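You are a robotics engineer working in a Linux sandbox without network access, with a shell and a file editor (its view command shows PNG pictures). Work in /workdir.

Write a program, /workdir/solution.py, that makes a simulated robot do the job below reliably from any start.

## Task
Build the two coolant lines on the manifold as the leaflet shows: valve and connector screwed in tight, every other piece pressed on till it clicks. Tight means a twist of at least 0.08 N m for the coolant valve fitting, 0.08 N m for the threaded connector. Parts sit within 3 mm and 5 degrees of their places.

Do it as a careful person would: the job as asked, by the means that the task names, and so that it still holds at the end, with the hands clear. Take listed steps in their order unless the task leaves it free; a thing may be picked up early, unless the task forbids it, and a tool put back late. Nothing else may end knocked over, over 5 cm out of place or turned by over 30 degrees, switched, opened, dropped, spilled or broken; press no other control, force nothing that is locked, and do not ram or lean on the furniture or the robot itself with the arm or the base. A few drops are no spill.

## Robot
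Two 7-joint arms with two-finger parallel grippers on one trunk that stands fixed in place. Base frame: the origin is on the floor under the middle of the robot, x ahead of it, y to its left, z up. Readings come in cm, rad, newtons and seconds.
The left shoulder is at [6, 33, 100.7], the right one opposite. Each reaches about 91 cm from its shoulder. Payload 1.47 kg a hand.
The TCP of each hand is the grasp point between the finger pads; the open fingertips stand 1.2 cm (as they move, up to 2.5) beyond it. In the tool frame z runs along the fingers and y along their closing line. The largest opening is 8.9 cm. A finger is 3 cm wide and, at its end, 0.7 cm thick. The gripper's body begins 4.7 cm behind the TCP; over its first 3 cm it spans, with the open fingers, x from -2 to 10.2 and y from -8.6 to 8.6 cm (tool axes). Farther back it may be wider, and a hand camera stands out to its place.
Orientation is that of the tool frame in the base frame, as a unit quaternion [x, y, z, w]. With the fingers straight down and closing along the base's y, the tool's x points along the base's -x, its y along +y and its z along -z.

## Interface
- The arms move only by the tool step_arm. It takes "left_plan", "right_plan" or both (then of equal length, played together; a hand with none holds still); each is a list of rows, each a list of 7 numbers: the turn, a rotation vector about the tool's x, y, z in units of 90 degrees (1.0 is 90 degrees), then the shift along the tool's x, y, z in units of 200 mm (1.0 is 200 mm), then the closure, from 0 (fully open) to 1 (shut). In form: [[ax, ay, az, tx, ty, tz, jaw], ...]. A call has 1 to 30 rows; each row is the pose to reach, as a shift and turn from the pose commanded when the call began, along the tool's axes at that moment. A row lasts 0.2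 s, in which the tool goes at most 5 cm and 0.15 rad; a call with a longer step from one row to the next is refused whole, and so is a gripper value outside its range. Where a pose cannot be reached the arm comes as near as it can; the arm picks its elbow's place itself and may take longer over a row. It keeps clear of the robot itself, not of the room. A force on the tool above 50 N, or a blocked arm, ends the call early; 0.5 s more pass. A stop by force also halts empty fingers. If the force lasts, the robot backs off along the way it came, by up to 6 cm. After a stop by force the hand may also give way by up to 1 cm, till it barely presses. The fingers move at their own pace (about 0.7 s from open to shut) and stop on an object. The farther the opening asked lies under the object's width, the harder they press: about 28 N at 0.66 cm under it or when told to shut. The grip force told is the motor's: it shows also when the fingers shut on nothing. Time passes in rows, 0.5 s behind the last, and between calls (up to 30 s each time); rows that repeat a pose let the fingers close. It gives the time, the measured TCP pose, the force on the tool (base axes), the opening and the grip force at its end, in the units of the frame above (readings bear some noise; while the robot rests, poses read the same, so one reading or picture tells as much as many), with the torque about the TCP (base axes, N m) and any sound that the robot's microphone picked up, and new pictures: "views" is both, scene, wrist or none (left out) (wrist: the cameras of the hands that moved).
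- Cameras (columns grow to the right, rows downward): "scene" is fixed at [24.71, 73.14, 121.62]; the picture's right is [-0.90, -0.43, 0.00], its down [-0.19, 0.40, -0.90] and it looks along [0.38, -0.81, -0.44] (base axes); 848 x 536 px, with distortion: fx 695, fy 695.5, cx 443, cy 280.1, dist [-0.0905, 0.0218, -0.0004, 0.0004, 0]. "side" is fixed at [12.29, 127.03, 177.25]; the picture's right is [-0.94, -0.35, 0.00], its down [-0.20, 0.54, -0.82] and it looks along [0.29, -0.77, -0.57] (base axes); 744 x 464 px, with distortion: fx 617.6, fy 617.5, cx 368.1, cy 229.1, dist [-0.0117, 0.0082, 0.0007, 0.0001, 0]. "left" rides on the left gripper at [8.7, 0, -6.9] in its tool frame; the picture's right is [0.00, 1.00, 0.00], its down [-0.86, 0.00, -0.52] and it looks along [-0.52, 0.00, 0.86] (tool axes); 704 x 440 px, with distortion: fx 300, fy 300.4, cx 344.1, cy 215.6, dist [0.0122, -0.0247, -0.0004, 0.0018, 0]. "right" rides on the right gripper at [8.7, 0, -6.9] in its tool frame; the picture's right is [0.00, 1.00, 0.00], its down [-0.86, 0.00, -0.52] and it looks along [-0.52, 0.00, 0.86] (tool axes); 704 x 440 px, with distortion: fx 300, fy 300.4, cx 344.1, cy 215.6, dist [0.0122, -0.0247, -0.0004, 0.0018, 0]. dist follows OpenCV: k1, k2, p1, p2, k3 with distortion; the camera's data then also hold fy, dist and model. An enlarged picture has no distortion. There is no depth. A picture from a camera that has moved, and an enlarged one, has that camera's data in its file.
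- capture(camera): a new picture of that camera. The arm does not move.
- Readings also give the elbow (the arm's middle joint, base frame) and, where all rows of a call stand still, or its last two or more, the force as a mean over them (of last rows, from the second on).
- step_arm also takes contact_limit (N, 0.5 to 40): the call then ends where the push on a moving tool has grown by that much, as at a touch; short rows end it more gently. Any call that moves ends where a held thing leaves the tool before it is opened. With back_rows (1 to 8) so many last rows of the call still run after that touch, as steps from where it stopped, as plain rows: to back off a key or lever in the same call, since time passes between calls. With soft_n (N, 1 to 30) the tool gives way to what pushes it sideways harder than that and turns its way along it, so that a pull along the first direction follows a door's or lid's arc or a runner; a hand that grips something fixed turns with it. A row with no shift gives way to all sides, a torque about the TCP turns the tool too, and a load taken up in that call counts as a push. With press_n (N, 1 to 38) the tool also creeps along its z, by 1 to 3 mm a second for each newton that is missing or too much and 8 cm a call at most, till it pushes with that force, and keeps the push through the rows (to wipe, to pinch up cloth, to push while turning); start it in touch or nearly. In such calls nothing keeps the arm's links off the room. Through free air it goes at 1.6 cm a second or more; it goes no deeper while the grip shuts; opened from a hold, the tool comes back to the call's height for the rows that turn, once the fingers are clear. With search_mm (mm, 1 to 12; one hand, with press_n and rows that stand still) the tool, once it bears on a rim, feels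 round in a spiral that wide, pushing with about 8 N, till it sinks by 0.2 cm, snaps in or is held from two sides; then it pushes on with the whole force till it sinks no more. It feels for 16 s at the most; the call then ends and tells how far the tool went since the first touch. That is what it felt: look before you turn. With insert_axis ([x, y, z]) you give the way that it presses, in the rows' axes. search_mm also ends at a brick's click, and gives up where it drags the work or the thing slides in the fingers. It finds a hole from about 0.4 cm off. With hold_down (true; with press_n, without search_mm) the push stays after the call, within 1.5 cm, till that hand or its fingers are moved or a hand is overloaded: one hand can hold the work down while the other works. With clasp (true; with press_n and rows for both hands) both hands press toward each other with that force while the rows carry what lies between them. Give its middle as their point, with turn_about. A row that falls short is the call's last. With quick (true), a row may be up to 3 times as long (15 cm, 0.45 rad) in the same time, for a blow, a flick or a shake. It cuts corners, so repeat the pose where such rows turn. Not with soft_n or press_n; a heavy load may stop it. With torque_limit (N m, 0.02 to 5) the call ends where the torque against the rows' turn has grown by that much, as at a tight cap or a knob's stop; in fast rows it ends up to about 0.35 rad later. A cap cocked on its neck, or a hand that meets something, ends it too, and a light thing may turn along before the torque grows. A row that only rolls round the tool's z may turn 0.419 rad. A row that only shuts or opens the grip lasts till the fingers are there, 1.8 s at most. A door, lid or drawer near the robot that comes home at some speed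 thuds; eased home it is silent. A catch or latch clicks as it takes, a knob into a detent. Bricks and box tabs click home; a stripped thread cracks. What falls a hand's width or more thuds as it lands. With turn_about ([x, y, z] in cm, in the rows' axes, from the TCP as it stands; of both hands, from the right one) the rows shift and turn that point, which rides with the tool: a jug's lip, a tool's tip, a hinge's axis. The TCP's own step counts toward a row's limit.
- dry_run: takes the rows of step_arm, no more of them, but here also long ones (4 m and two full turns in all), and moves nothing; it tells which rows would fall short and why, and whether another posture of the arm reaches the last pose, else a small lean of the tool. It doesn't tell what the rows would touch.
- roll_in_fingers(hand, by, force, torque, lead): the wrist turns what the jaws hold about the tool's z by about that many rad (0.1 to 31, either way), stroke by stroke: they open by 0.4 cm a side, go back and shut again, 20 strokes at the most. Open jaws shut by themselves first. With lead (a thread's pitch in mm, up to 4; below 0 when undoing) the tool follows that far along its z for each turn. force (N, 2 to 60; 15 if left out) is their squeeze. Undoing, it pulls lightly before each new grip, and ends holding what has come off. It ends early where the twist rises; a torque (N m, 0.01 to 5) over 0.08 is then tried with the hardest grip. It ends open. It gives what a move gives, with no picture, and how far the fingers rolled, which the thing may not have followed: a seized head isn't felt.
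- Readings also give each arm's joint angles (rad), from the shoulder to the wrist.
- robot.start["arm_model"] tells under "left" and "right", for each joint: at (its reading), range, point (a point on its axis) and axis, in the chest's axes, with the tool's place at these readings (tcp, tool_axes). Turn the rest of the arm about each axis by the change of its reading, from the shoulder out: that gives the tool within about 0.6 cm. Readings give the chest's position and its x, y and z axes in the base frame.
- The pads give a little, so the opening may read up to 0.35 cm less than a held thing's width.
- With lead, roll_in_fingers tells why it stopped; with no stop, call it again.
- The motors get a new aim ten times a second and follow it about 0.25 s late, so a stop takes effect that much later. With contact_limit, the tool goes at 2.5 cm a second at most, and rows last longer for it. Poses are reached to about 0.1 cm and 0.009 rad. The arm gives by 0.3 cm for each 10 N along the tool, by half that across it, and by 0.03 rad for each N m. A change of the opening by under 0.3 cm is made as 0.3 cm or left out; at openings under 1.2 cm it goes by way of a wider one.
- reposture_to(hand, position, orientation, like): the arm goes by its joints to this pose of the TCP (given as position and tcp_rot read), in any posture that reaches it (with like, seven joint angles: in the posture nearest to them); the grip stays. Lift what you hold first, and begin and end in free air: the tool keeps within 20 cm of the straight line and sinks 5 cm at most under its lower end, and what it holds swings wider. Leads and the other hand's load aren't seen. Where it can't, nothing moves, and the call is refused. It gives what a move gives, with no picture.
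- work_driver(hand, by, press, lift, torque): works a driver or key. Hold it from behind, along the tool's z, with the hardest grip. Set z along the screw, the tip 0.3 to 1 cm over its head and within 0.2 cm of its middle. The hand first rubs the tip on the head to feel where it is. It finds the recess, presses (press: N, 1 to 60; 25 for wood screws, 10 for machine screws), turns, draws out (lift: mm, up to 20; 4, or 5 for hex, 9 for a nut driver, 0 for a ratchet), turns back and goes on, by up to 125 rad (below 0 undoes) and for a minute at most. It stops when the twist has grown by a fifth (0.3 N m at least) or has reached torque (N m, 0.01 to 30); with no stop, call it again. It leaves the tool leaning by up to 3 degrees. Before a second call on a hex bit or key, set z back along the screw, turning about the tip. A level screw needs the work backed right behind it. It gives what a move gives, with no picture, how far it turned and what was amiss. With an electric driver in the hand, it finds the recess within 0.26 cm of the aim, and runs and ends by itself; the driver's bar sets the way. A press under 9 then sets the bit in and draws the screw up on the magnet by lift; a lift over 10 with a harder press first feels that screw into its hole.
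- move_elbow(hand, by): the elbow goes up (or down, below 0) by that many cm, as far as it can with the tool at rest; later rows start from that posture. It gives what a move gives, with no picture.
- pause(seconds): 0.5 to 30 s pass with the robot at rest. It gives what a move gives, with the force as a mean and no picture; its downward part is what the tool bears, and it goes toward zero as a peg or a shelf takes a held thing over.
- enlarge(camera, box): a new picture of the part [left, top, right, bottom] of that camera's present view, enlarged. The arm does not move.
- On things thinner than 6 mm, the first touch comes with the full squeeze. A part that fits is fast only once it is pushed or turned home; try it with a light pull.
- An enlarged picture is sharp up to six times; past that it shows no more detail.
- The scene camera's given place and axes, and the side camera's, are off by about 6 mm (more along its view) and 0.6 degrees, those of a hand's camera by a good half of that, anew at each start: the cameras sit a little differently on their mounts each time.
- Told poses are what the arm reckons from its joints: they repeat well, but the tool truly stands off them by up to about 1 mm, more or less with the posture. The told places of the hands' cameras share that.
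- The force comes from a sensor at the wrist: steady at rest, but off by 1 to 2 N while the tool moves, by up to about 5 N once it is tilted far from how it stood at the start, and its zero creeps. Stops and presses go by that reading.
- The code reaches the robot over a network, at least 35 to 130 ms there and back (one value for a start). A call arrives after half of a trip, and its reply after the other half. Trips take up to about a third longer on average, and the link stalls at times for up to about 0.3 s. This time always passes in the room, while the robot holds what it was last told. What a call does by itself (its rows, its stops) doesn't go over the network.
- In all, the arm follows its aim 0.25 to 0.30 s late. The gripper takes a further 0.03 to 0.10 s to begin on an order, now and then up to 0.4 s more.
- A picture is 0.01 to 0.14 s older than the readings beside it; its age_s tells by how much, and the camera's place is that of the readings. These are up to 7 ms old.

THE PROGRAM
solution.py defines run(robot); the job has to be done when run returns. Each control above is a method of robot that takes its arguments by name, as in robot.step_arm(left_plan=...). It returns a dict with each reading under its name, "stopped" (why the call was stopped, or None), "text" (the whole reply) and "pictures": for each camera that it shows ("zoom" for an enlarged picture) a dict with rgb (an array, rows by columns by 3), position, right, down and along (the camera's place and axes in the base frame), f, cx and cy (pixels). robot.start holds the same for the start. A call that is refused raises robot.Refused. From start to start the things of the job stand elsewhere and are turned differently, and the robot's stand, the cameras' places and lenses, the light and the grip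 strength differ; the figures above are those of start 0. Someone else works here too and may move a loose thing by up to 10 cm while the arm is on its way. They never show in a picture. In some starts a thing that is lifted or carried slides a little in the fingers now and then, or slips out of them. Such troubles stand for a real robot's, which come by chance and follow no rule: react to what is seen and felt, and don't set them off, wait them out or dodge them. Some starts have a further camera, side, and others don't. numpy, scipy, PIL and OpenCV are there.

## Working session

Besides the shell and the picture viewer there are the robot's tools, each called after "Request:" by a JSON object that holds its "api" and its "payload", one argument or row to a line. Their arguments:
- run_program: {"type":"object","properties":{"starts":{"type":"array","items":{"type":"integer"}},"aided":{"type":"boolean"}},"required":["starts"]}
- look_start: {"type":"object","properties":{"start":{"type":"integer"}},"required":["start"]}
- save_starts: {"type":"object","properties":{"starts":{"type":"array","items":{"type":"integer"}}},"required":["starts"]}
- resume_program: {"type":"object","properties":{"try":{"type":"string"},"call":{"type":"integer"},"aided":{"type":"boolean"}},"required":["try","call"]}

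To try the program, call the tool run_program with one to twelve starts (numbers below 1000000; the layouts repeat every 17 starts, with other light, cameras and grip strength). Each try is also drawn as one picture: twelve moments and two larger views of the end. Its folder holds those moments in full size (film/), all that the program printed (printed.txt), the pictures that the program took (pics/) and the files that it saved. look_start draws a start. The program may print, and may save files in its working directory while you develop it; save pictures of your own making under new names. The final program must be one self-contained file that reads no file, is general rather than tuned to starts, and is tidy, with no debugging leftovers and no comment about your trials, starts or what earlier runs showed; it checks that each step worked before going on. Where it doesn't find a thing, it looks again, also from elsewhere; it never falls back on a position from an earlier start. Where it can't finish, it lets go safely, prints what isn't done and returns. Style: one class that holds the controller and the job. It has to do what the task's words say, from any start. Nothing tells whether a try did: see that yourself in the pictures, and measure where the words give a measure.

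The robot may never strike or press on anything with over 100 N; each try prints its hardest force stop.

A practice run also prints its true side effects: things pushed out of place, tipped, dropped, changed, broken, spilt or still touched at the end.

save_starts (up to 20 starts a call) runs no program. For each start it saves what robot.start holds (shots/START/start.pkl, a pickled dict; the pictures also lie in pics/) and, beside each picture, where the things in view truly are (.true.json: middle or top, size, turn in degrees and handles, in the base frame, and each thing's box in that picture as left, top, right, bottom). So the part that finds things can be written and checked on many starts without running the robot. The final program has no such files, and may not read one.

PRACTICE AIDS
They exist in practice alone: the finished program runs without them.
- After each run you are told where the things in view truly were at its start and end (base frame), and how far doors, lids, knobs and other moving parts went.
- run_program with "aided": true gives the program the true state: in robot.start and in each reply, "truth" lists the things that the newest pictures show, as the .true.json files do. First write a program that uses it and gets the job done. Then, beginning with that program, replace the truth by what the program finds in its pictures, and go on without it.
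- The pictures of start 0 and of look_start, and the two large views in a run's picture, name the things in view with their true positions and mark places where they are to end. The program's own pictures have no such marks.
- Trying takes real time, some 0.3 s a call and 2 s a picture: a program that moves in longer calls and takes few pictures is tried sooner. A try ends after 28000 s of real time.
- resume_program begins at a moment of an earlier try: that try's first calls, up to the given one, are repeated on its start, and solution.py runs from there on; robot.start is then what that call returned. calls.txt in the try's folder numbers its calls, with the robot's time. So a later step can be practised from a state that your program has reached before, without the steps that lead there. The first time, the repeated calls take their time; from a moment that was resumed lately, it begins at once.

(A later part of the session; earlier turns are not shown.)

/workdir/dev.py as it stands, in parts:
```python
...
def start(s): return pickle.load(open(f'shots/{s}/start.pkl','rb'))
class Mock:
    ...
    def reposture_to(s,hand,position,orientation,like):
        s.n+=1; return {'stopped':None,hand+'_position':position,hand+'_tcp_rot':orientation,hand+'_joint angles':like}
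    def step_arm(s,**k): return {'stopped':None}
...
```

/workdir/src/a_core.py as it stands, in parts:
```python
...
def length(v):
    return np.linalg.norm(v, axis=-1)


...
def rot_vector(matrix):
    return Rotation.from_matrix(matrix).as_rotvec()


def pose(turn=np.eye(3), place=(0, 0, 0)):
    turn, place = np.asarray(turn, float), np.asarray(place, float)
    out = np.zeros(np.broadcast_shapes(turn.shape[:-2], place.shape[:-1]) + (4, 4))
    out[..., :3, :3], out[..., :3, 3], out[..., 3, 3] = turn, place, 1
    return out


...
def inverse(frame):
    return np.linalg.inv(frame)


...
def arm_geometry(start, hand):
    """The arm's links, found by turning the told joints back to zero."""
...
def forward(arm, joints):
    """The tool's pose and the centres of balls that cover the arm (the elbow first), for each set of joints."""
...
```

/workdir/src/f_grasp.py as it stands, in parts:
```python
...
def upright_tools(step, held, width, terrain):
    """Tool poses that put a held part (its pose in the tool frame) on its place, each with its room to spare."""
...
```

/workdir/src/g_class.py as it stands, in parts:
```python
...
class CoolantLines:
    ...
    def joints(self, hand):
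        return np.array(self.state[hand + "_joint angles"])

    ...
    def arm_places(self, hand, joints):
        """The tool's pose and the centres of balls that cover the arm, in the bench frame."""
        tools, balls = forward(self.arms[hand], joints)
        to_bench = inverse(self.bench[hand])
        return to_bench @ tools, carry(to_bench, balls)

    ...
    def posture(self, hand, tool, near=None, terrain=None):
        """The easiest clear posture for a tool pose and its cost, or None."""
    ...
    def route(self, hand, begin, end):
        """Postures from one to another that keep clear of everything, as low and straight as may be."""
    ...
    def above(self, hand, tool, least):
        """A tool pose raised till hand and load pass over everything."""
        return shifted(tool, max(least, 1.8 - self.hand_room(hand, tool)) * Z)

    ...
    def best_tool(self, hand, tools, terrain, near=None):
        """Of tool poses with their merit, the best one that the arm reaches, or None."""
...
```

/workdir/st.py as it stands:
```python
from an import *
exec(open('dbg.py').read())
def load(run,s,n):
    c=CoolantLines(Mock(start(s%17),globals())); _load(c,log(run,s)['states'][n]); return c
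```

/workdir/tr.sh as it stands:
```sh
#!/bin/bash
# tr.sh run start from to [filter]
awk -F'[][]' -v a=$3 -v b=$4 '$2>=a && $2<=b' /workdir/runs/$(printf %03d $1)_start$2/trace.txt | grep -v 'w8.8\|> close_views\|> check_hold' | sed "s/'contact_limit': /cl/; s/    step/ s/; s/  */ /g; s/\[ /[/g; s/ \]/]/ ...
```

View /workdir/runs/031_start4/film.png

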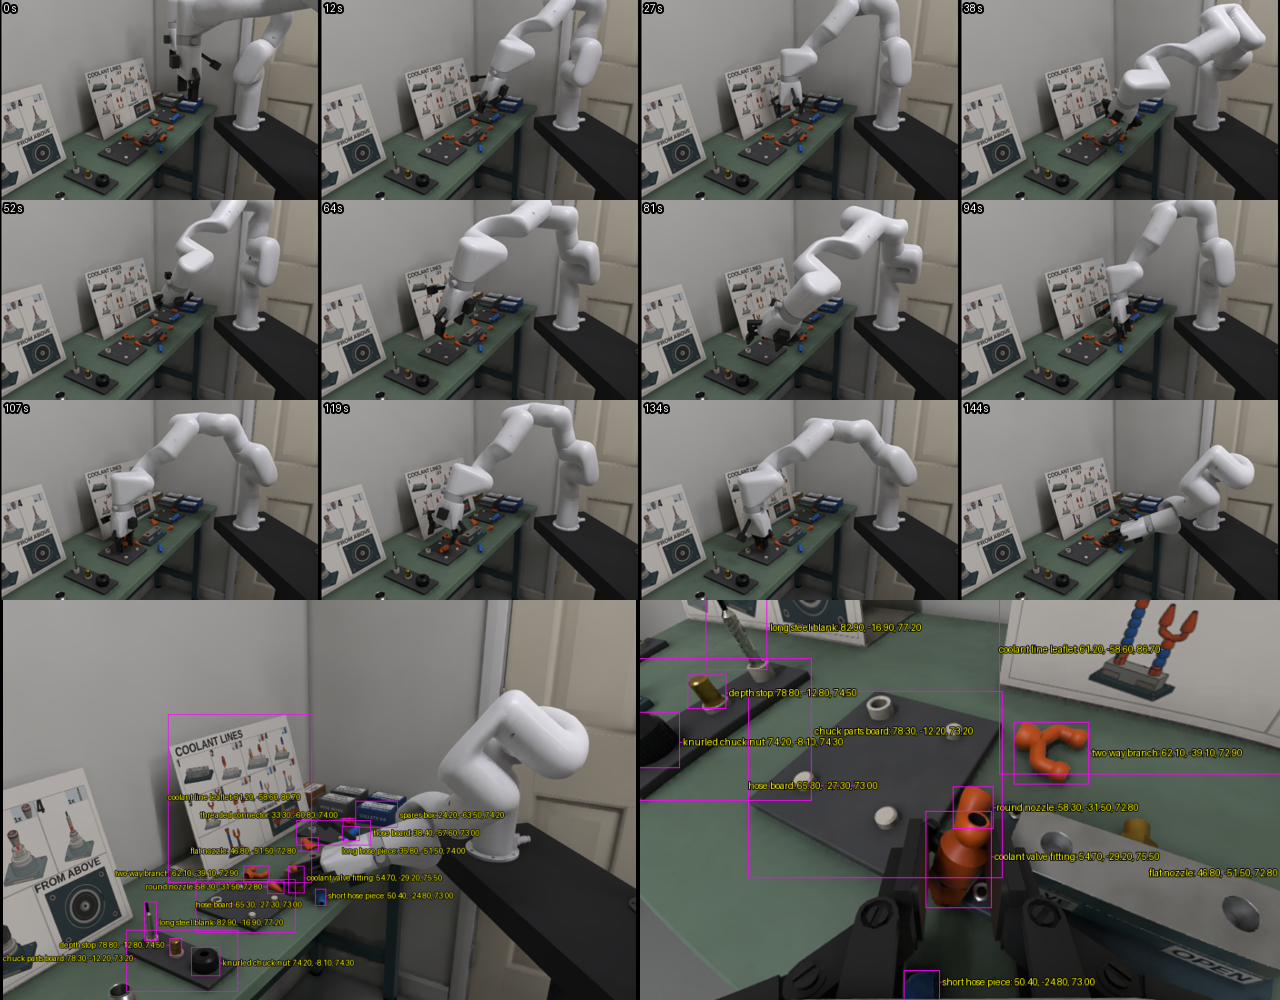

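```bash
cd /workdir && cat > t15.py <<'E'
from st import *
for s,n,i in((4,89,0),(2,223,1)):
    c=load(31,s,n); hand=c.held.hand; step=c.steps[i]
    plan=c.best_tool(hand, upright_tools(step, c.held.pose, c.held.width, c.terrain), c.terrain, c.joints(hand))
    found=c.posture(hand,c.above(hand,plan.tool,3.0),plan.joints)
    stops=c.route(hand,c.joints(hand),found.joints); prev=c.joints(hand); print('from',prev)
    for q in stops:
        T=c.arm_places(hand,np.linspace(prev,q,6))[0]; print(q,T[-1,:3,3],'z',T[:,2,3]); prev=q
E
python t15.py
```

```text
from [ 0.157  0.712 -0.019  1.456 -0.098  1.115 -0.593]
[ 0.34   0.314 -0.244  2.274  0.436  0.232 -0.4  ] [ 0.917 11.129  9.356] z [9.208 8.733 8.59  8.706 8.991 9.356]
[ 0.721  0.401 -0.379  2.515  0.861 -0.45  -0.174] [-0.385  7.495  9.442] z [9.356 8.747 8.395 8.353 8.682 9.442]
[ 0.754  0.45  -0.371  2.528  0.896 -0.557 -0.105] [-0.571  6.976  9.454] z [9.442 9.426 9.419 9.421 9.433 9.454]
[ 0.831  0.581 -0.369  2.53   0.983 -0.756  0.033] [-0.943  5.937  9.479] z [9.454 9.38  9.346 9.351 9.396 9.479]
[ 0.958  1.031 -0.36   2.382  1.285 -1.174  0.3  ] [-1.873  3.341  9.54 ] z [9.479 9.271 9.19  9.222 9.347 9.54 ]
from [0.148 0.675 0.031 1.524 0.007 1.112 0.155]
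[ 0.396  0.303 -0.089  2.119  0.161  0.52   0.127] [-4.348 15.61  11.885] z [ 8.866  9.362  9.925 10.544 11.203 11.885]
[ 0.986  0.276 -0.399  2.452  0.474 -0.162  0.071] [-8.467  8.646 11.883] z [11.885 11.358 11.089 11.081 11.342 11.883]
[ 1.002  0.673 -0.251  2.265  0.584 -0.802  0.105] [-4.423  1.445 11.885] z [11.883 12.02  12.105 12.118 12.047 11.885]
[ 1.087  1.042 -0.329  1.965  0.649 -1.107  0.133] [-1.842 -3.148 11.266] z [11.885 11.833 11.754 11.639 11.479 11.266]
[ 1.078  1.115 -0.32   1.917  0.658 -1.126  0.15 ] [-1.842 -3.148  8.885] z [11.266 10.796 10.323  9.846  9.367  8.885]
```

```bash
cd /workdir && cat > e9.py <<'E'
def run(robot):
    np.set_printoptions(precision=3,suppress=True)
    arm=arm_geometry(robot.start,'right'); print(robot.start['right_joint angles'],robot.start['right_position'])
    def go(q):
        T=forward(arm,np.array(q))[0]
        try: r=robot.reposture_to(hand='right',position=T[:3,3].tolist(),orientation=Rotation.from_matrix(T[:3,:3]).as_quat().tolist(),like=list(map(float,q)))
        except robot.Refused as e: print(e); return
        print('want',np.array(q),'got',r['right_joint angles'],r['right_position'],r['clock'],r['stopped'])
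    go([0.34,0.314,-0.244,2.274,0.436,0.232,-0.4]); go([0.721,0.401,-0.379,2.515,0.861,-0.45,-0.174]); go([0.754,0.45,-0.371,2.528,0.896,-0.557,-0.105])
    go([0.831,0.581,-0.369,2.53,0.983,-0.756,0.033]); go([0.958,1.031,-0.36,2.382,1.285,-1.174,0.3])
E
cat src/a_core.py e9.py > solution.py
```

```text
(no output)
```

Request:
{"api": "resume_program", "payload": {
  "try": "031_start4",
  "call": 89
}}

```text
start 4: the program ran to its end; ended at 144 s after 5 calls; force stops 1, the hardest at 66 N; side effects: cl valve is still touched; picture: runs/032_start4/film.png
truly, at the start (base frame, cm): coolant valve fitting middle [46.7, -33.5, 73.2], turned -39.0 degrees; threaded connector middle [33.3, -60.8, 74.0], turned 44.0 degrees; short hose piece middle [50.4, -24.8, 73.0], turned 81.0 degrees; two-way branch middle [62.1, -39.1, 72.9], turned -52.0 degrees; round nozzle middle [58.3, -31.5, 72.8], turned -134.0 degrees; round nozzle middle [41.2, -42.8, 72.8], turned -51.0 degrees; long hose piece middle [35.8, -51.5, 74.0], turned 50.0 degrees; flat nozzle middle [46.8, -51.5, 72.8], turned -150.0 degrees; hose board middle [38.4, -57.6, 73.0], turned -139.0 degrees; spares box middle [24.2, -63.5, 74.2], turned -41.0 degrees; coolant line leaflet middle [61.2, -58.6, 86.7], turned -136.0 degrees; spares box middle [33.1, -73.0, 74.2], turned -47.0 degrees; spares box middle [18.6, -70.6, 74.2], turned -48.0 degrees; spares box middle [27.3, -79.5, 74.2], turned -42.0 degrees; knurled chuck nut middle [74.2, -8.1, 74.3], turned -135.0 degrees; hose board middle [65.3, -27.3, 73.0], turned -136.0 degrees
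truly, at the end (base frame, cm): coolant valve fitting middle [54.4, -29.5, 75.0], turned 100.0 degrees; threaded connector middle [33.3, -60.8, 74.0], turned 44.0 degrees; short hose piece middle [50.4, -24.8, 73.0], turned 81.0 degrees; two-way branch middle [62.1, -39.1, 72.9], turned -52.0 degrees; round nozzle middle [58.3, -31.5, 72.8], turned -134.0 degrees; round nozzle middle [41.2, -42.8, 72.8], turned -51.0 degrees; long hose piece middle [35.8, -51.5, 74.0], turned 50.0 degrees; flat nozzle middle [46.8, -51.5, 72.8], turned -150.0 degrees; hose board middle [65.3, -27.3, 73.0], turned -136.0 degrees; coolant line leaflet middle [61.2, -58.6, 86.7], turned -136.0 degrees; knurled chuck nut middle [74.2, -8.1, 74.3], turned -135.0 degrees; depth stop middle [78.8, -12.8, 74.5], turned -135.0 degrees; chuck parts board middle [78.3, -12.2, 73.2], turned -135.0 degrees; hose board middle [38.4, -57.6, 73.0], turned -139.0 degrees; long steel blank middle [82.9, -16.9, 77.2], turned -135.0 degrees; spares box middle [24.2, -63.5, 74.2], turned -41.0 degrees
[0.157, 0.712, -0.019, 1.456, -0.099, 1.115, -0.593] [65.59, -26.58, 81.17]
want [ 0.34   0.314 -0.244  2.274  0.436  0.232 -0.4  ] got [0.333, 0.314, -0.237, 2.274, 0.431, 0.232, -0.398] [59.61, -29.45, 81.35] 138.6 None
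want [ 0.721  0.401 -0.379  2.515  0.861 -0.45  -0.174] got [0.75, 0.407, -0.41, 2.519, 0.846, -0.447, -0.154] [56.14, -31.08, 81.49] 140.4 None
want [ 0.754  0.45  -0.371  2.528  0.896 -0.557 -0.105] got [0.777, 0.45, -0.394, 2.527, 0.901, -0.543, -0.106] [55.65, -31.29, 81.5] 141.3 None
want [ 0.831  0.581 -0.369  2.53   0.983 -0.756  0.033] got [0.822, 0.576, -0.36, 2.527, 0.99, -0.756, 0.017] [54.62, -31.7, 81.51] 142.3 None
want [ 0.958  1.031 -0.36   2.382  1.285 -1.174  0.3  ] got [1.29, 1.22, -0.721, 2.623, 0.611, -0.993, 1.023] [52.67, -29.24, 76.65] 144.5 stopped (right hand): the force on the tool passed its limit at 66 N (the readings are from after the stop); the commanded pose is now the measured one
```

```bash
cd /workdir && cat > e9.py <<'E'
def run(robot):
    np.set_printoptions(precision=2,suppress=True)
    arm=arm_geometry(robot.start,'right'); print(arm.limits); S=dict(q=np.array(robot.start['right_joint angles']))
    def go(q,say=True):
        T,B=forward(arm,np.array(q))
        try: r=robot.reposture_to(hand='right',position=T[:3,3].tolist(),orientation=Rotation.from_matrix(T[:3,:3]).as_quat().tolist(),like=list(map(float,q)))
        except robot.Refused as e: print('ref',np.array(q)); return False
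        S['q']=np.array(r['right_joint angles']); ok=abs(S['q']-q).max()<0.12
        if say or not ok: print(np.array(q),'wrist',B[-2],'ok' if ok else S['q'],r['stopped'] and 'STOP' or '')
        return ok
    def walk(q):
        a=S['q']; n=int(abs(a-q).max()/0.35)+1
        for i in range(1,n+1):
            if not go(a+(q-a)*i/n,i==n): return False
        return True
    base=np.array([0.958,1.031,-0.36,2.382,1.285,-1.174,0.3])
    walk(np.array([0.5,0.2,-0.2,2.0,0.5,0.0,0.0]))
    for q2 in(0.3,0.5,0.65,0.8,0.9,0.97,1.03):
        q=base.copy(); q[1]=q2
        if not walk(q): break
E
cat src/a_core.py e9.py > solution.py
```

```text
(no output)
```

Request:
{"api": "resume_program", "payload": {
  "try": "031_start4",
  "call": 3
}}

```text
start 4: the program ran to its end; ended at 14 s after 5 calls; force stops 0; side effects: none; picture: runs/033_start4/film.png
truly, at the start (base frame, cm): coolant valve fitting middle [46.7, -33.5, 73.2], turned -39.0 degrees; threaded connector middle [33.3, -60.8, 74.0], turned 44.0 degrees; short hose piece middle [50.4, -24.8, 73.0], turned 81.0 degrees; two-way branch middle [62.1, -39.1, 72.9], turned -52.0 degrees; round nozzle middle [58.3, -31.5, 72.8], turned -134.0 degrees; round nozzle middle [41.2, -42.8, 72.8], turned -51.0 degrees; long hose piece middle [35.8, -51.5, 74.0], turned 50.0 degrees; flat nozzle middle [46.8, -51.5, 72.8], turned -150.0 degrees; hose board middle [38.4, -57.6, 73.0], turned -139.0 degrees; spares box middle [24.2, -63.5, 74.2], turned -41.0 degrees; coolant line leaflet middle [61.2, -58.6, 86.7], turned -136.0 degrees; spares box middle [33.1, -73.0, 74.2], turned -47.0 degrees; spares box middle [18.6, -70.6, 74.2], turned -48.0 degrees; spares box middle [27.3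, -79.5, 74.2], turned -42.0 degrees; knurled chuck nut middle [74.2, -8.1, 74.3], turned -135.0 degrees; hose board middle [65.3, -27.3, 73.0], turned -136.0 degrees
truly, at the end (base frame, cm): coolant valve fitting middle [46.7, -33.5, 73.2], turned -39.0 degrees; threaded connector middle [33.3, -60.8, 74.0], turned 44.0 degrees; short hose piece middle [50.4, -24.8, 73.0], turned 81.0 degrees; two-way branch middle [62.1, -39.1, 72.9], turned -52.0 degrees; round nozzle middle [58.3, -31.5, 72.8], turned -134.0 degrees; round nozzle middle [41.2, -42.8, 72.8], turned -51.0 degrees; long hose piece middle [35.8, -51.5, 74.0], turned 50.0 degrees; flat nozzle middle [46.8, -51.5, 72.8], turned -150.0 degrees; hose board middle [65.3, -27.3, 73.0], turned -136.0 degrees; coolant line leaflet middle [61.2, -58.6, 86.7], turned -136.0 degrees; long steel blank middle [82.9, -16.9, 77.2], turned -135.0 degrees; depth stop middle [78.8, -12.8, 74.5], turned -135.0 degrees; knurled chuck nut middle [74.2, -8.1, 74.3], turned -135.0 degrees; chuck parts board middle [78.3, -12.2, 73.2], turned -135.0 degrees
[[-3.05 -2.02 -3.05 -0.05 -3.05 -1.66 -3.05]
 [ 3.05  2.06  3.05  3.16  3.05  3.11  3.05]]
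[-0.12 -0.07  0.    2.11  0.34  0.56  1.03] wrist [ 49.06 -40.19 125.34] [-0.24 -0.07  0.13  2.11  0.35  0.56  1.03] 
[-0.    0.    0.03  2.16  0.53  0.21  0.88] wrist [ 49.   -35.7  121.56] [-0.16  0.    0.19  2.16  0.54  0.22  0.87]
```

```bash
cd /workdir && sed -i "s/ok=abs(S\['q'\]-q).max()<0.12/ok=length(forward(arm,S['q'])[1]-B).max()<3 and abs(S['q']-q)[3:].max()<0.3/" e9.py && cat src/a_core.py e9.py > solution.py
```

```text
(no output)
```

Request:
{"api": "resume_program", "payload": {
  "try": "031_start4",
  "call": 3
}}

```text
start 4: the program ran to its end; ended at 27 s after 17 calls; force stops 0; side effects: none; picture: runs/034_start4/film.png
truly, at the start (base frame, cm): coolant valve fitting middle [46.7, -33.5, 73.2], turned -39.0 degrees; threaded connector middle [33.3, -60.8, 74.0], turned 44.0 degrees; short hose piece middle [50.4, -24.8, 73.0], turned 81.0 degrees; two-way branch middle [62.1, -39.1, 72.9], turned -52.0 degrees; round nozzle middle [58.3, -31.5, 72.8], turned -134.0 degrees; round nozzle middle [41.2, -42.8, 72.8], turned -51.0 degrees; long hose piece middle [35.8, -51.5, 74.0], turned 50.0 degrees; flat nozzle middle [46.8, -51.5, 72.8], turned -150.0 degrees; hose board middle [38.4, -57.6, 73.0], turned -139.0 degrees; spares box middle [24.2, -63.5, 74.2], turned -41.0 degrees; coolant line leaflet middle [61.2, -58.6, 86.7], turned -136.0 degrees; spares box middle [33.1, -73.0, 74.2], turned -47.0 degrees; spares box middle [18.6, -70.6, 74.2], turned -48.0 degrees; spares box middle [27.3, -79.5, 74.2], turned -42.0 degrees; knurled chuck nut middle [74.2, -8.1, 74.3], turned -135.0 degrees; hose board middle [65.3, -27.3, 73.0], turned -136.0 degrees
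truly, at the end (base frame, cm): coolant valve fitting middle [46.7, -33.5, 73.2], turned -39.0 degrees; threaded connector middle [33.3, -60.8, 74.0], turned 44.0 degrees; short hose piece middle [50.4, -24.8, 73.0], turned 81.0 degrees; two-way branch middle [62.1, -39.1, 72.9], turned -52.0 degrees; round nozzle middle [58.3, -31.5, 72.8], turned -134.0 degrees; round nozzle middle [41.2, -42.8, 72.8], turned -51.0 degrees; long hose piece middle [35.8, -51.5, 74.0], turned 50.0 degrees; flat nozzle middle [46.8, -51.5, 72.8], turned -150.0 degrees; hose board middle [65.3, -27.3, 73.0], turned -136.0 degrees; coolant line leaflet middle [61.2, -58.6, 86.7], turned -136.0 degrees; hose board middle [38.4, -57.6, 73.0], turned -139.0 degrees; knurled chuck nut middle [74.2, -8.1, 74.3], turned -135.0 degrees; depth stop middle [78.8, -12.8, 74.5], turned -135.0 degrees; chuck parts board middle [78.3, -12.2, 73.2], turned -135.0 degrees; long steel blank middle [82.9, -16.9, 77.2], turned -135.0 degrees; spares box middle [24.2, -63.5, 74.2], turned -41.0 degrees
[[-3.05 -2.02 -3.05 -0.05 -3.05 -1.66 -3.05]
 [ 3.05  2.06  3.05  3.16  3.05  3.11  3.05]]
[ 0.5  0.2 -0.2  2.   0.5  0.   0. ] wrist [ 51.76 -21.66 120.18] ok 
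[ 0.96  0.3  -0.36  2.38  1.28 -1.17  0.3 ] wrist [ 34.49 -15.57 107.39] ok 
[ 0.96  0.5  -0.36  2.38  1.28 -1.17  0.3 ] wrist [ 34.91 -14.98 101.17] ok 
[ 0.96  0.65 -0.36  2.38  1.28 -1.17  0.3 ] wrist [ 34.74 -15.22  96.47] ok 
[ 0.96  0.8  -0.36  2.38  1.28 -1.17  0.3 ] wrist [ 34.18 -16.02  91.88] ok 
[ 0.96  0.9  -0.36  2.38  1.28 -1.17  0.3 ] wrist [ 33.58 -16.86  88.92] ok 
[ 0.96  0.97 -0.36  2.38  1.28 -1.17  0.3 ] wrist [ 33.07 -17.6   86.91] ok 
[ 0.96  1.03 -0.36  2.38  1.28 -1.17  0.3 ] wrist [ 32.56 -18.31  85.25] ok
```

```bash
cd /workdir && python - <<'E'
s=open('e9.py').read()
s=s[:s.index("    base=np.array")]+'''    A=np.array([0.831,0.581,-0.369,2.53,0.983,-0.756,0.033]); Bq=np.array([0.958,1.031,-0.36,2.382,1.285,-1.174,0.3])
    walk(np.array([0.5,0.2,-0.2,2.0,0.5,0.0,0.0]))
    for up in(0.4,0.2,0.1,0.0):
        d=np.array([0,up,0,0,0,0,0])
        print('up',up); walk(A-d); ok=go(Bq-d); print('   err',S['q']-(Bq-d))
        if not ok:
            walk(A-d-0.2*np.eye(7)[1]); walk(A-d)
            for f in(.25,.5,.75,1): go(A-d+(Bq-A)*f)
'''
open('e9.py','w').write(s)
E
cat src/a_core.py e9.py > solution.py
```

```text
(no output)
```

Request:
{"api": "resume_program", "payload": {
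  "try": "031_start4",
  "call": 3
}}

```text
start 4: the program ran to its end; ended at 87 s after 61 calls; force stops 6, the hardest at 79 N; side effects: none; picture: runs/035_start4/film.png
truly, at the start (base frame, cm): coolant valve fitting middle [46.7, -33.5, 73.2], turned -39.0 degrees; threaded connector middle [33.3, -60.8, 74.0], turned 44.0 degrees; short hose piece middle [50.4, -24.8, 73.0], turned 81.0 degrees; two-way branch middle [62.1, -39.1, 72.9], turned -52.0 degrees; round nozzle middle [58.3, -31.5, 72.8], turned -134.0 degrees; round nozzle middle [41.2, -42.8, 72.8], turned -51.0 degrees; long hose piece middle [35.8, -51.5, 74.0], turned 50.0 degrees; flat nozzle middle [46.8, -51.5, 72.8], turned -150.0 degrees; hose board middle [38.4, -57.6, 73.0], turned -139.0 degrees; spares box middle [24.2, -63.5, 74.2], turned -41.0 degrees; coolant line leaflet middle [61.2, -58.6, 86.7], turned -136.0 degrees; spares box middle [33.1, -73.0, 74.2], turned -47.0 degrees; spares box middle [18.6, -70.6, 74.2], turned -48.0 degrees; spares box middle [27.3, -79.5, 74.2], turned -42.0 degrees; knurled chuck nut middle [74.2, -8.1, 74.3], turned -135.0 degrees; hose board middle [65.3, -27.3, 73.0], turned -136.0 degrees
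truly, at the end (base frame, cm): coolant valve fitting middle [45.6, -33.5, 72.9], turned 154.0 degrees; threaded connector middle [33.3, -60.8, 74.0], turned 44.0 degrees; short hose piece middle [50.4, -24.8, 73.0], turned 81.0 degrees; two-way branch middle [62.1, -39.1, 72.9], turned -52.0 degrees; round nozzle middle [58.3, -31.5, 72.8], turned -134.0 degrees; round nozzle middle [41.2, -42.8, 72.8], turned -51.0 degrees; long hose piece middle [35.8, -51.5, 74.0], turned 50.0 degrees; flat nozzle middle [46.8, -51.5, 72.8], turned -150.0 degrees; hose board middle [65.3, -27.3, 73.0], turned -136.0 degrees; coolant line leaflet middle [61.2, -58.6, 86.7], turned -136.0 degrees; hose board middle [38.4, -57.6, 73.0], turned -139.0 degrees; knurled chuck nut middle [74.2, -8.1, 74.3], turned -135.0 degrees; depth stop middle [78.8, -12.8, 74.5], turned -135.0 degrees; chuck parts board middle [78.3, -12.2, 73.2], turned -135.0 degrees; long steel blank middle [82.9, -16.9, 77.2], turned -135.0 degrees; spares box middle [24.2, -63.5, 74.2], turned -41.0 degrees
 99.93] ok 
[ 0.96  0.63 -0.36  2.38  1.28 -1.17  0.3 ] wrist [ 34.79 -15.15  97.06] ok 
up 0.2
[ 0.83  0.38 -0.37  2.53  0.98 -0.76  0.03] wrist [ 37.23 -21.61 101.53] ok 
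[ 0.96  0.83 -0.36  2.38  1.28 -1.17  0.3 ] wrist [ 34.01 -16.25  90.95] [ 1.92  1.61 -1.38  2.66 -0.43 -0.17  2.36] 
   err [ 0.96  0.78 -1.02  0.28 -1.71  1.    2.06]
[ 0.83  0.18 -0.37  2.53  0.98 -0.76  0.03] wrist [ 36.72 -22.16 107.37] ok 
[ 0.83  0.38 -0.37  2.53  0.98 -0.76  0.03] wrist [ 37.23 -21.61 101.53] ok 
[ 0.86  0.49 -0.37  2.49  1.06 -0.86  0.1 ] wrist [ 36.77 -20.11  99.13] ok 
[ 0.89  0.61 -0.36  2.46  1.13 -0.96  0.17] wrist [ 36.07 -18.69  96.57] ok 
[ 0.93  0.72 -0.36  2.42  1.21 -1.07  0.23] wrist [ 35.15 -17.39  93.84] ok 
[ 0.96  0.83 -0.36  2.38  1.28 -1.17  0.3 ] wrist [ 34.01 -16.25  90.95] ok 
up 0.1
[ 0.83  0.48 -0.37  2.53  0.98 -0.76  0.03] wrist [ 37.18 -21.65  98.59] ok 
[ 0.96  0.93 -0.36  2.38  1.28 -1.17  0.3 ] wrist [ 33.37 -17.17  88.02] [ 1.8   1.67 -1.06  2.24  2.47 -0.2  -0.39] 
   err [ 0.84  0.73 -0.7  -0.14  1.19  0.98 -0.69]
[ 0.83  0.28 -0.37  2.53  0.98 -0.76  0.03] wrist [ 37.07 -21.78 104.47] ok 
[ 0.83  0.48 -0.37  2.53  0.98 -0.76  0.03] wrist [ 37.18 -21.65  98.59] ok 
[ 0.86  0.59 -0.37  2.49  1.06 -0.86  0.1 ] wrist [ 36.57 -20.34  96.16] ok 
[ 0.89  0.71 -0.36  2.46  1.13 -0.96  0.17] wrist [ 35.72 -19.13  93.59] ok 
[ 0.93  0.82 -0.36  2.42  1.21 -1.07  0.23] wrist [ 34.65 -18.05  90.87] ok 
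[ 0.96  0.93 -0.36  2.38  1.28 -1.17  0.3 ] wrist [ 33.37 -17.17  88.02] ok 
up 0.0
[ 0.83  0.58 -0.37  2.53  0.98 -0.76  0.03] wrist [ 36.94 -21.92  95.66] ok 
[ 0.96  1.03 -0.36  2.38  1.28 -1.17  0.3 ] wrist [ 32.56 -18.33  85.22] [ 1.93  1.72 -1.18  2.68 -0.26 -0.19  2.22] 
   err [ 0.97  0.69 -0.82  0.3  -1.54  0.98  1.92]
[ 1.62  1.34 -0.95  2.64  0.1  -0.35  1.6 ] wrist [ 32.96 -18.87  84.18] [ 1.77  1.51 -1.1   2.67 -0.05 -0.25  1.79] STOP
[ 1.46  1.2  -0.86  2.62  0.29 -0.42  1.21] wrist [ 34.1  -20.01  85.21] [ 1.66  1.36 -1.1   2.66  0.04 -0.26  1.51] STOP
[ 0.86  0.69 -0.37  2.49  1.06 -0.86  0.1 ] wrist [ 36.18 -20.8   93.24] [ 1.59  1.26 -1.07  2.66  0.14 -0.29  1.31] STOP
[ 0.89  0.81 -0.36  2.46  1.13 -0.96  0.17] wrist [ 35.18 -19.79  90.69] [ 1.53  1.18 -1.01  2.66  0.33 -0.33  1.07] STOP
[ 0.93  0.92 -0.36  2.42  1.21 -1.07  0.23] wrist [ 33.97 -18.95  88.01] [ 1.44  1.11 -0.89  2.65  0.6  -0.44  0.84] STOP
[ 0.96  1.03 -0.36  2.38  1.28 -1.17  0.3 ] wrist [ 32.56 -18.33  85.22] [ 1.86  1.68 -0.9   2.55  1.18 -0.2   0.98]
```

```bash
cd /workdir
cat > e9.py <<'E'
import pickle
def run(robot):
    np.set_printoptions(precision=2,suppress=True)
    h='left'; arm=arm_geometry(robot.start,h); st=dict(robot.start); out=[]
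    def told(): return pose(Rotation.from_quat(st[h+'_tcp_rot']).as_matrix(),st[h+'_position'])
    S=dict(aim=told())
    def play(Ts):
        rows=[]
        for T in Ts:
            w=inverse(S['aim'])@T; rows.append([*map(float,rot_vector(w[:3,:3])/(np.pi/2)),*map(float,w[:3,3]/20),0.0])
        q0=st[h+'_joint angles']; r=robot.step_arm(left_plan=rows); st.update(r); out.append((q0,np.array(Ts),r[h+'_joint angles'],told(),r['clock'])); S['aim']=Ts[-1]
        if r['stopped']: print(r['stopped']); S['aim']=told()
    def go(q,chunk):
        q0=np.array(st[h+'_joint angles']); n=int(abs(q-q0).sum()/0.09)+2
        Ts=forward(arm,np.linspace(q0,q,n))[0][1:]
        for i in range(0,len(Ts),chunk): play(Ts[i:i+chunk])
        print('plan',q,'got',np.array(st[h+'_joint angles']),'miss',round(length((told()-Ts[-1])[:3,3]),2))
    print(st[h+'_joint angles'])
    for i in range(3): play([S['aim']]*10); print(st[h+'_joint angles'])
    rng=np.random.default_rng(1)
    Q=[[0.1,0.2,0,1.9,0,1.0,-1],[0.1,0.3,0,1.7,0,1.1,1.0],[0.3,0.1,-0.1,2.2,0.2,0.3,0.1],[0.7,0.3,-0.4,2.3,0.6,-0.6,0.1],[0.96,0.6,-0.36,2.2,1.0,-1.1,0.3],[0.3,0.1,-0.1,2.2,0.2,0.3,0.1],
       [-0.3,0.3,0.3,1.6,-0.8,1.3,-1.5],[-0.4,-0.6,0.1,2.4,0,1.3,1.2],[0.4,0.4,-0.5,1.4,1.0,1.6,2.0],[0.1,0.2,0,1.9,0,1.0,0]]
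    for i,q in enumerate(Q): go(np.array(q,float),4 if i%2 else 12)
    r=robot.move_elbow(hand=h,by=-4); print(st[h+'_elbow'],r[h+'_elbow'],r[h+'_joint angles']); st.update(r)
    for i in range(2): play([S['aim']]*10); print(st[h+'_joint angles'])
    pickle.dump(out,open('ik.pkl','wb'))
E
cat src/a_core.py e9.py > solution.py
```

```text
(no output)
```

Request:
{"api": "resume_program", "payload": {
  "try": "031_start4",
  "call": 3
}}

```text
start 4: the program ran to its end; ended at 161 s after 84 calls; force stops 0; side effects: none; picture: runs/036_start4/film.png
truly, at the start (base frame, cm): coolant valve fitting middle [46.7, -33.5, 73.2], turned -39.0 degrees; threaded connector middle [33.3, -60.8, 74.0], turned 44.0 degrees; short hose piece middle [50.4, -24.8, 73.0], turned 81.0 degrees; two-way branch middle [62.1, -39.1, 72.9], turned -52.0 degrees; round nozzle middle [58.3, -31.5, 72.8], turned -134.0 degrees; round nozzle middle [41.2, -42.8, 72.8], turned -51.0 degrees; long hose piece middle [35.8, -51.5, 74.0], turned 50.0 degrees; flat nozzle middle [46.8, -51.5, 72.8], turned -150.0 degrees; hose board middle [38.4, -57.6, 73.0], turned -139.0 degrees; spares box middle [24.2, -63.5, 74.2], turned -41.0 degrees; coolant line leaflet middle [61.2, -58.6, 86.7], turned -136.0 degrees; spares box middle [33.1, -73.0, 74.2], turned -47.0 degrees; spares box middle [18.6, -70.6, 74.2], turned -48.0 degrees; spares box middle [27.3, -79.5, 74.2], turned -42.0 degrees; knurled chuck nut middle [74.2, -8.1, 74.3], turned -135.0 degrees; hose board middle [65.3, -27.3, 73.0], turned -136.0 degrees
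truly, at the end (base frame, cm): coolant valve fitting middle [46.7, -33.5, 73.2], turned -39.0 degrees; threaded connector middle [33.3, -60.8, 74.0], turned 44.0 degrees; short hose piece middle [50.4, -24.8, 73.0], turned 81.0 degrees; two-way branch middle [62.1, -39.1, 72.9], turned -52.0 degrees; round nozzle middle [58.3, -31.5, 72.8], turned -134.0 degrees; round nozzle middle [41.2, -42.8, 72.8], turned -51.0 degrees; long hose piece middle [35.8, -51.5, 74.0], turned 50.0 degrees; flat nozzle middle [46.8, -51.5, 72.8], turned -150.0 degrees; hose board middle [38.4, -57.6, 73.0], turned -139.0 degrees; spares box middle [24.2, -63.5, 74.2], turned -41.0 degrees; coolant line leaflet middle [61.2, -58.6, 86.7], turned -136.0 degrees; spares box middle [33.1, -73.0, 74.2], turned -47.0 degrees; spares box middle [18.6, -70.6, 74.2], turned -48.0 degrees; spares box middle [27.3, -79.5, 74.2], turned -42.0 degrees; spares box middle [38.7, -85.0, 74.2], turned -133.0 degrees; knurled chuck nut middle [74.2, -8.1, 74.3], turned -135.0 degrees
[-0.386, -0.761, 0.052, 2.503, 0.04, 1.4, 1.145]
[-0.386, -0.761, 0.052, 2.503, 0.04, 1.4, 1.145]
[-0.386, -0.761, 0.052, 2.503, 0.04, 1.4, 1.145]
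[-0.386, -0.761, 0.052, 2.503, 0.04, 1.4, 1.145]
plan [ 0.1  0.2  0.   1.9  0.   1.  -1. ] got [ 0.07  0.2   0.04  1.9  -0.02  1.   -0.99] miss 0.07
plan [0.1 0.3 0.  1.7 0.  1.1 1. ] got [ 0.24  0.3  -0.16  1.7   0.05  1.1   0.97] miss 0.09
plan [ 0.3  0.1 -0.1  2.2  0.2  0.3  0.1] got [0.2  0.1  0.   2.2  0.16 0.3  0.13] miss 0.12
plan [ 0.7  0.3 -0.4  2.3  0.6 -0.6  0.1] got [ 0.88  0.33 -0.61  2.32  0.52 -0.57  0.21] miss 0.08
plan [ 0.96  0.6  -0.36  2.2   1.   -1.1   0.3 ] got [ 1.08  0.64 -0.5   2.21  1.02 -1.04  0.35] miss 0.1
plan [ 0.3  0.1 -0.1  2.2  0.2  0.3  0.1] got [ 0.39  0.1  -0.19  2.2   0.21  0.3   0.1 ] miss 0.2
plan [-0.3  0.3  0.3  1.6 -0.8  1.3 -1.5] got [ 0.19  0.29 -0.28  1.62 -0.64  1.21 -1.58] miss 0.07
plan [-0.4 -0.6  0.1  2.4  0.   1.3  1.2] got [-0.13 -0.61 -0.11  2.4  -0.13  1.31  1.32] miss 0.07
plan [ 0.4  0.4 -0.5  1.4  1.   1.6  2. ] got [ 0.05  0.36 -0.02  1.42  0.84  1.49  2.06] miss 0.14
plan [0.1 0.2 0.  1.9 0.  1.  0. ] got [ 0.06  0.2   0.04  1.9  -0.01  1.    0.01] miss 0.07
[16.8, 32.12, 128.41] [19.09, 44.2, 124.89] [-1.005, 0.552, 1.307, 1.874, -0.6, 1.134, 0.415]
[-1.004, 0.552, 1.304, 1.873, -0.599, 1.136, 0.414]
[-1.004, 0.552, 1.304, 1.873, -0.599, 1.136, 0.414]
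```

```bash
cd /workdir && ls && wc -l src/*.py && cat mk.sh rs.sh tt.sh
```

```text
an.py
benches.pkl
c1.py
dbg.py
dev.py
e1.py
e2.py
e3.py
e4.py
e5.py
e6.py
e7.py
e8.py
e9.py
ed.py
kin0.py
kin1.py
mk.sh
mont.py
pics
rect.py
rs.sh
runs
shots
solution.py
src
src_old
st.py
start0
t1.py
t10.py
t11.py
t12.py
t13.py
t14.py
t15.py
t2.py
t3.py
t4.py
t5.py
t6.py
t7.py
t8.py
t9.py
tr.py
tr.sh
tt.sh
v
xlib.py
  205 src/a_core.py
  175 src/b_view.py
   81 src/c_parts.py
  236 src/d_fit.py
  169 src/e_map.py
  120 src/f_grasp.py
  802 src/g_class.py
 1788 total
#!/bin/bash
cd /workdir; if [ "$1" = final ]; then cat src/*.py > solution.py; else (cat src/*.py dbg.py; echo "${1}") > solution.py; fi; python -c "import ast;ast.parse(open('solution.py').read())"
#!/bin/bash
# rs.sh RUN START CALL [expfile] [settings]
cd /workdir; R=$(python -c "
import pickle,base64
print('RESUME=(%d,%r)'%($3,base64.b64encode(pickle.load(open('runs/%03d_start$2/log.pkl'%$1,'rb'))['states'][$3])))")
(cat src/*.py dbg.py; echo "$R"; [ -n "$4" ] && cat $4; echo "${5}") > solution.py; python -c "import ast;ast.parse(open('solution.py').read())"
#!/bin/bash
/workdir/tr.sh $1 $2 $3 $4 "${5:-.}" 400 | grep -v '{cl8}.*aim' | sed 's/aim-p.*//; s/stopped in row [0-9]* ([a-z]* hand): //; s/np.float64//g; s/array//g' | cut -c1-${6:-200}
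```

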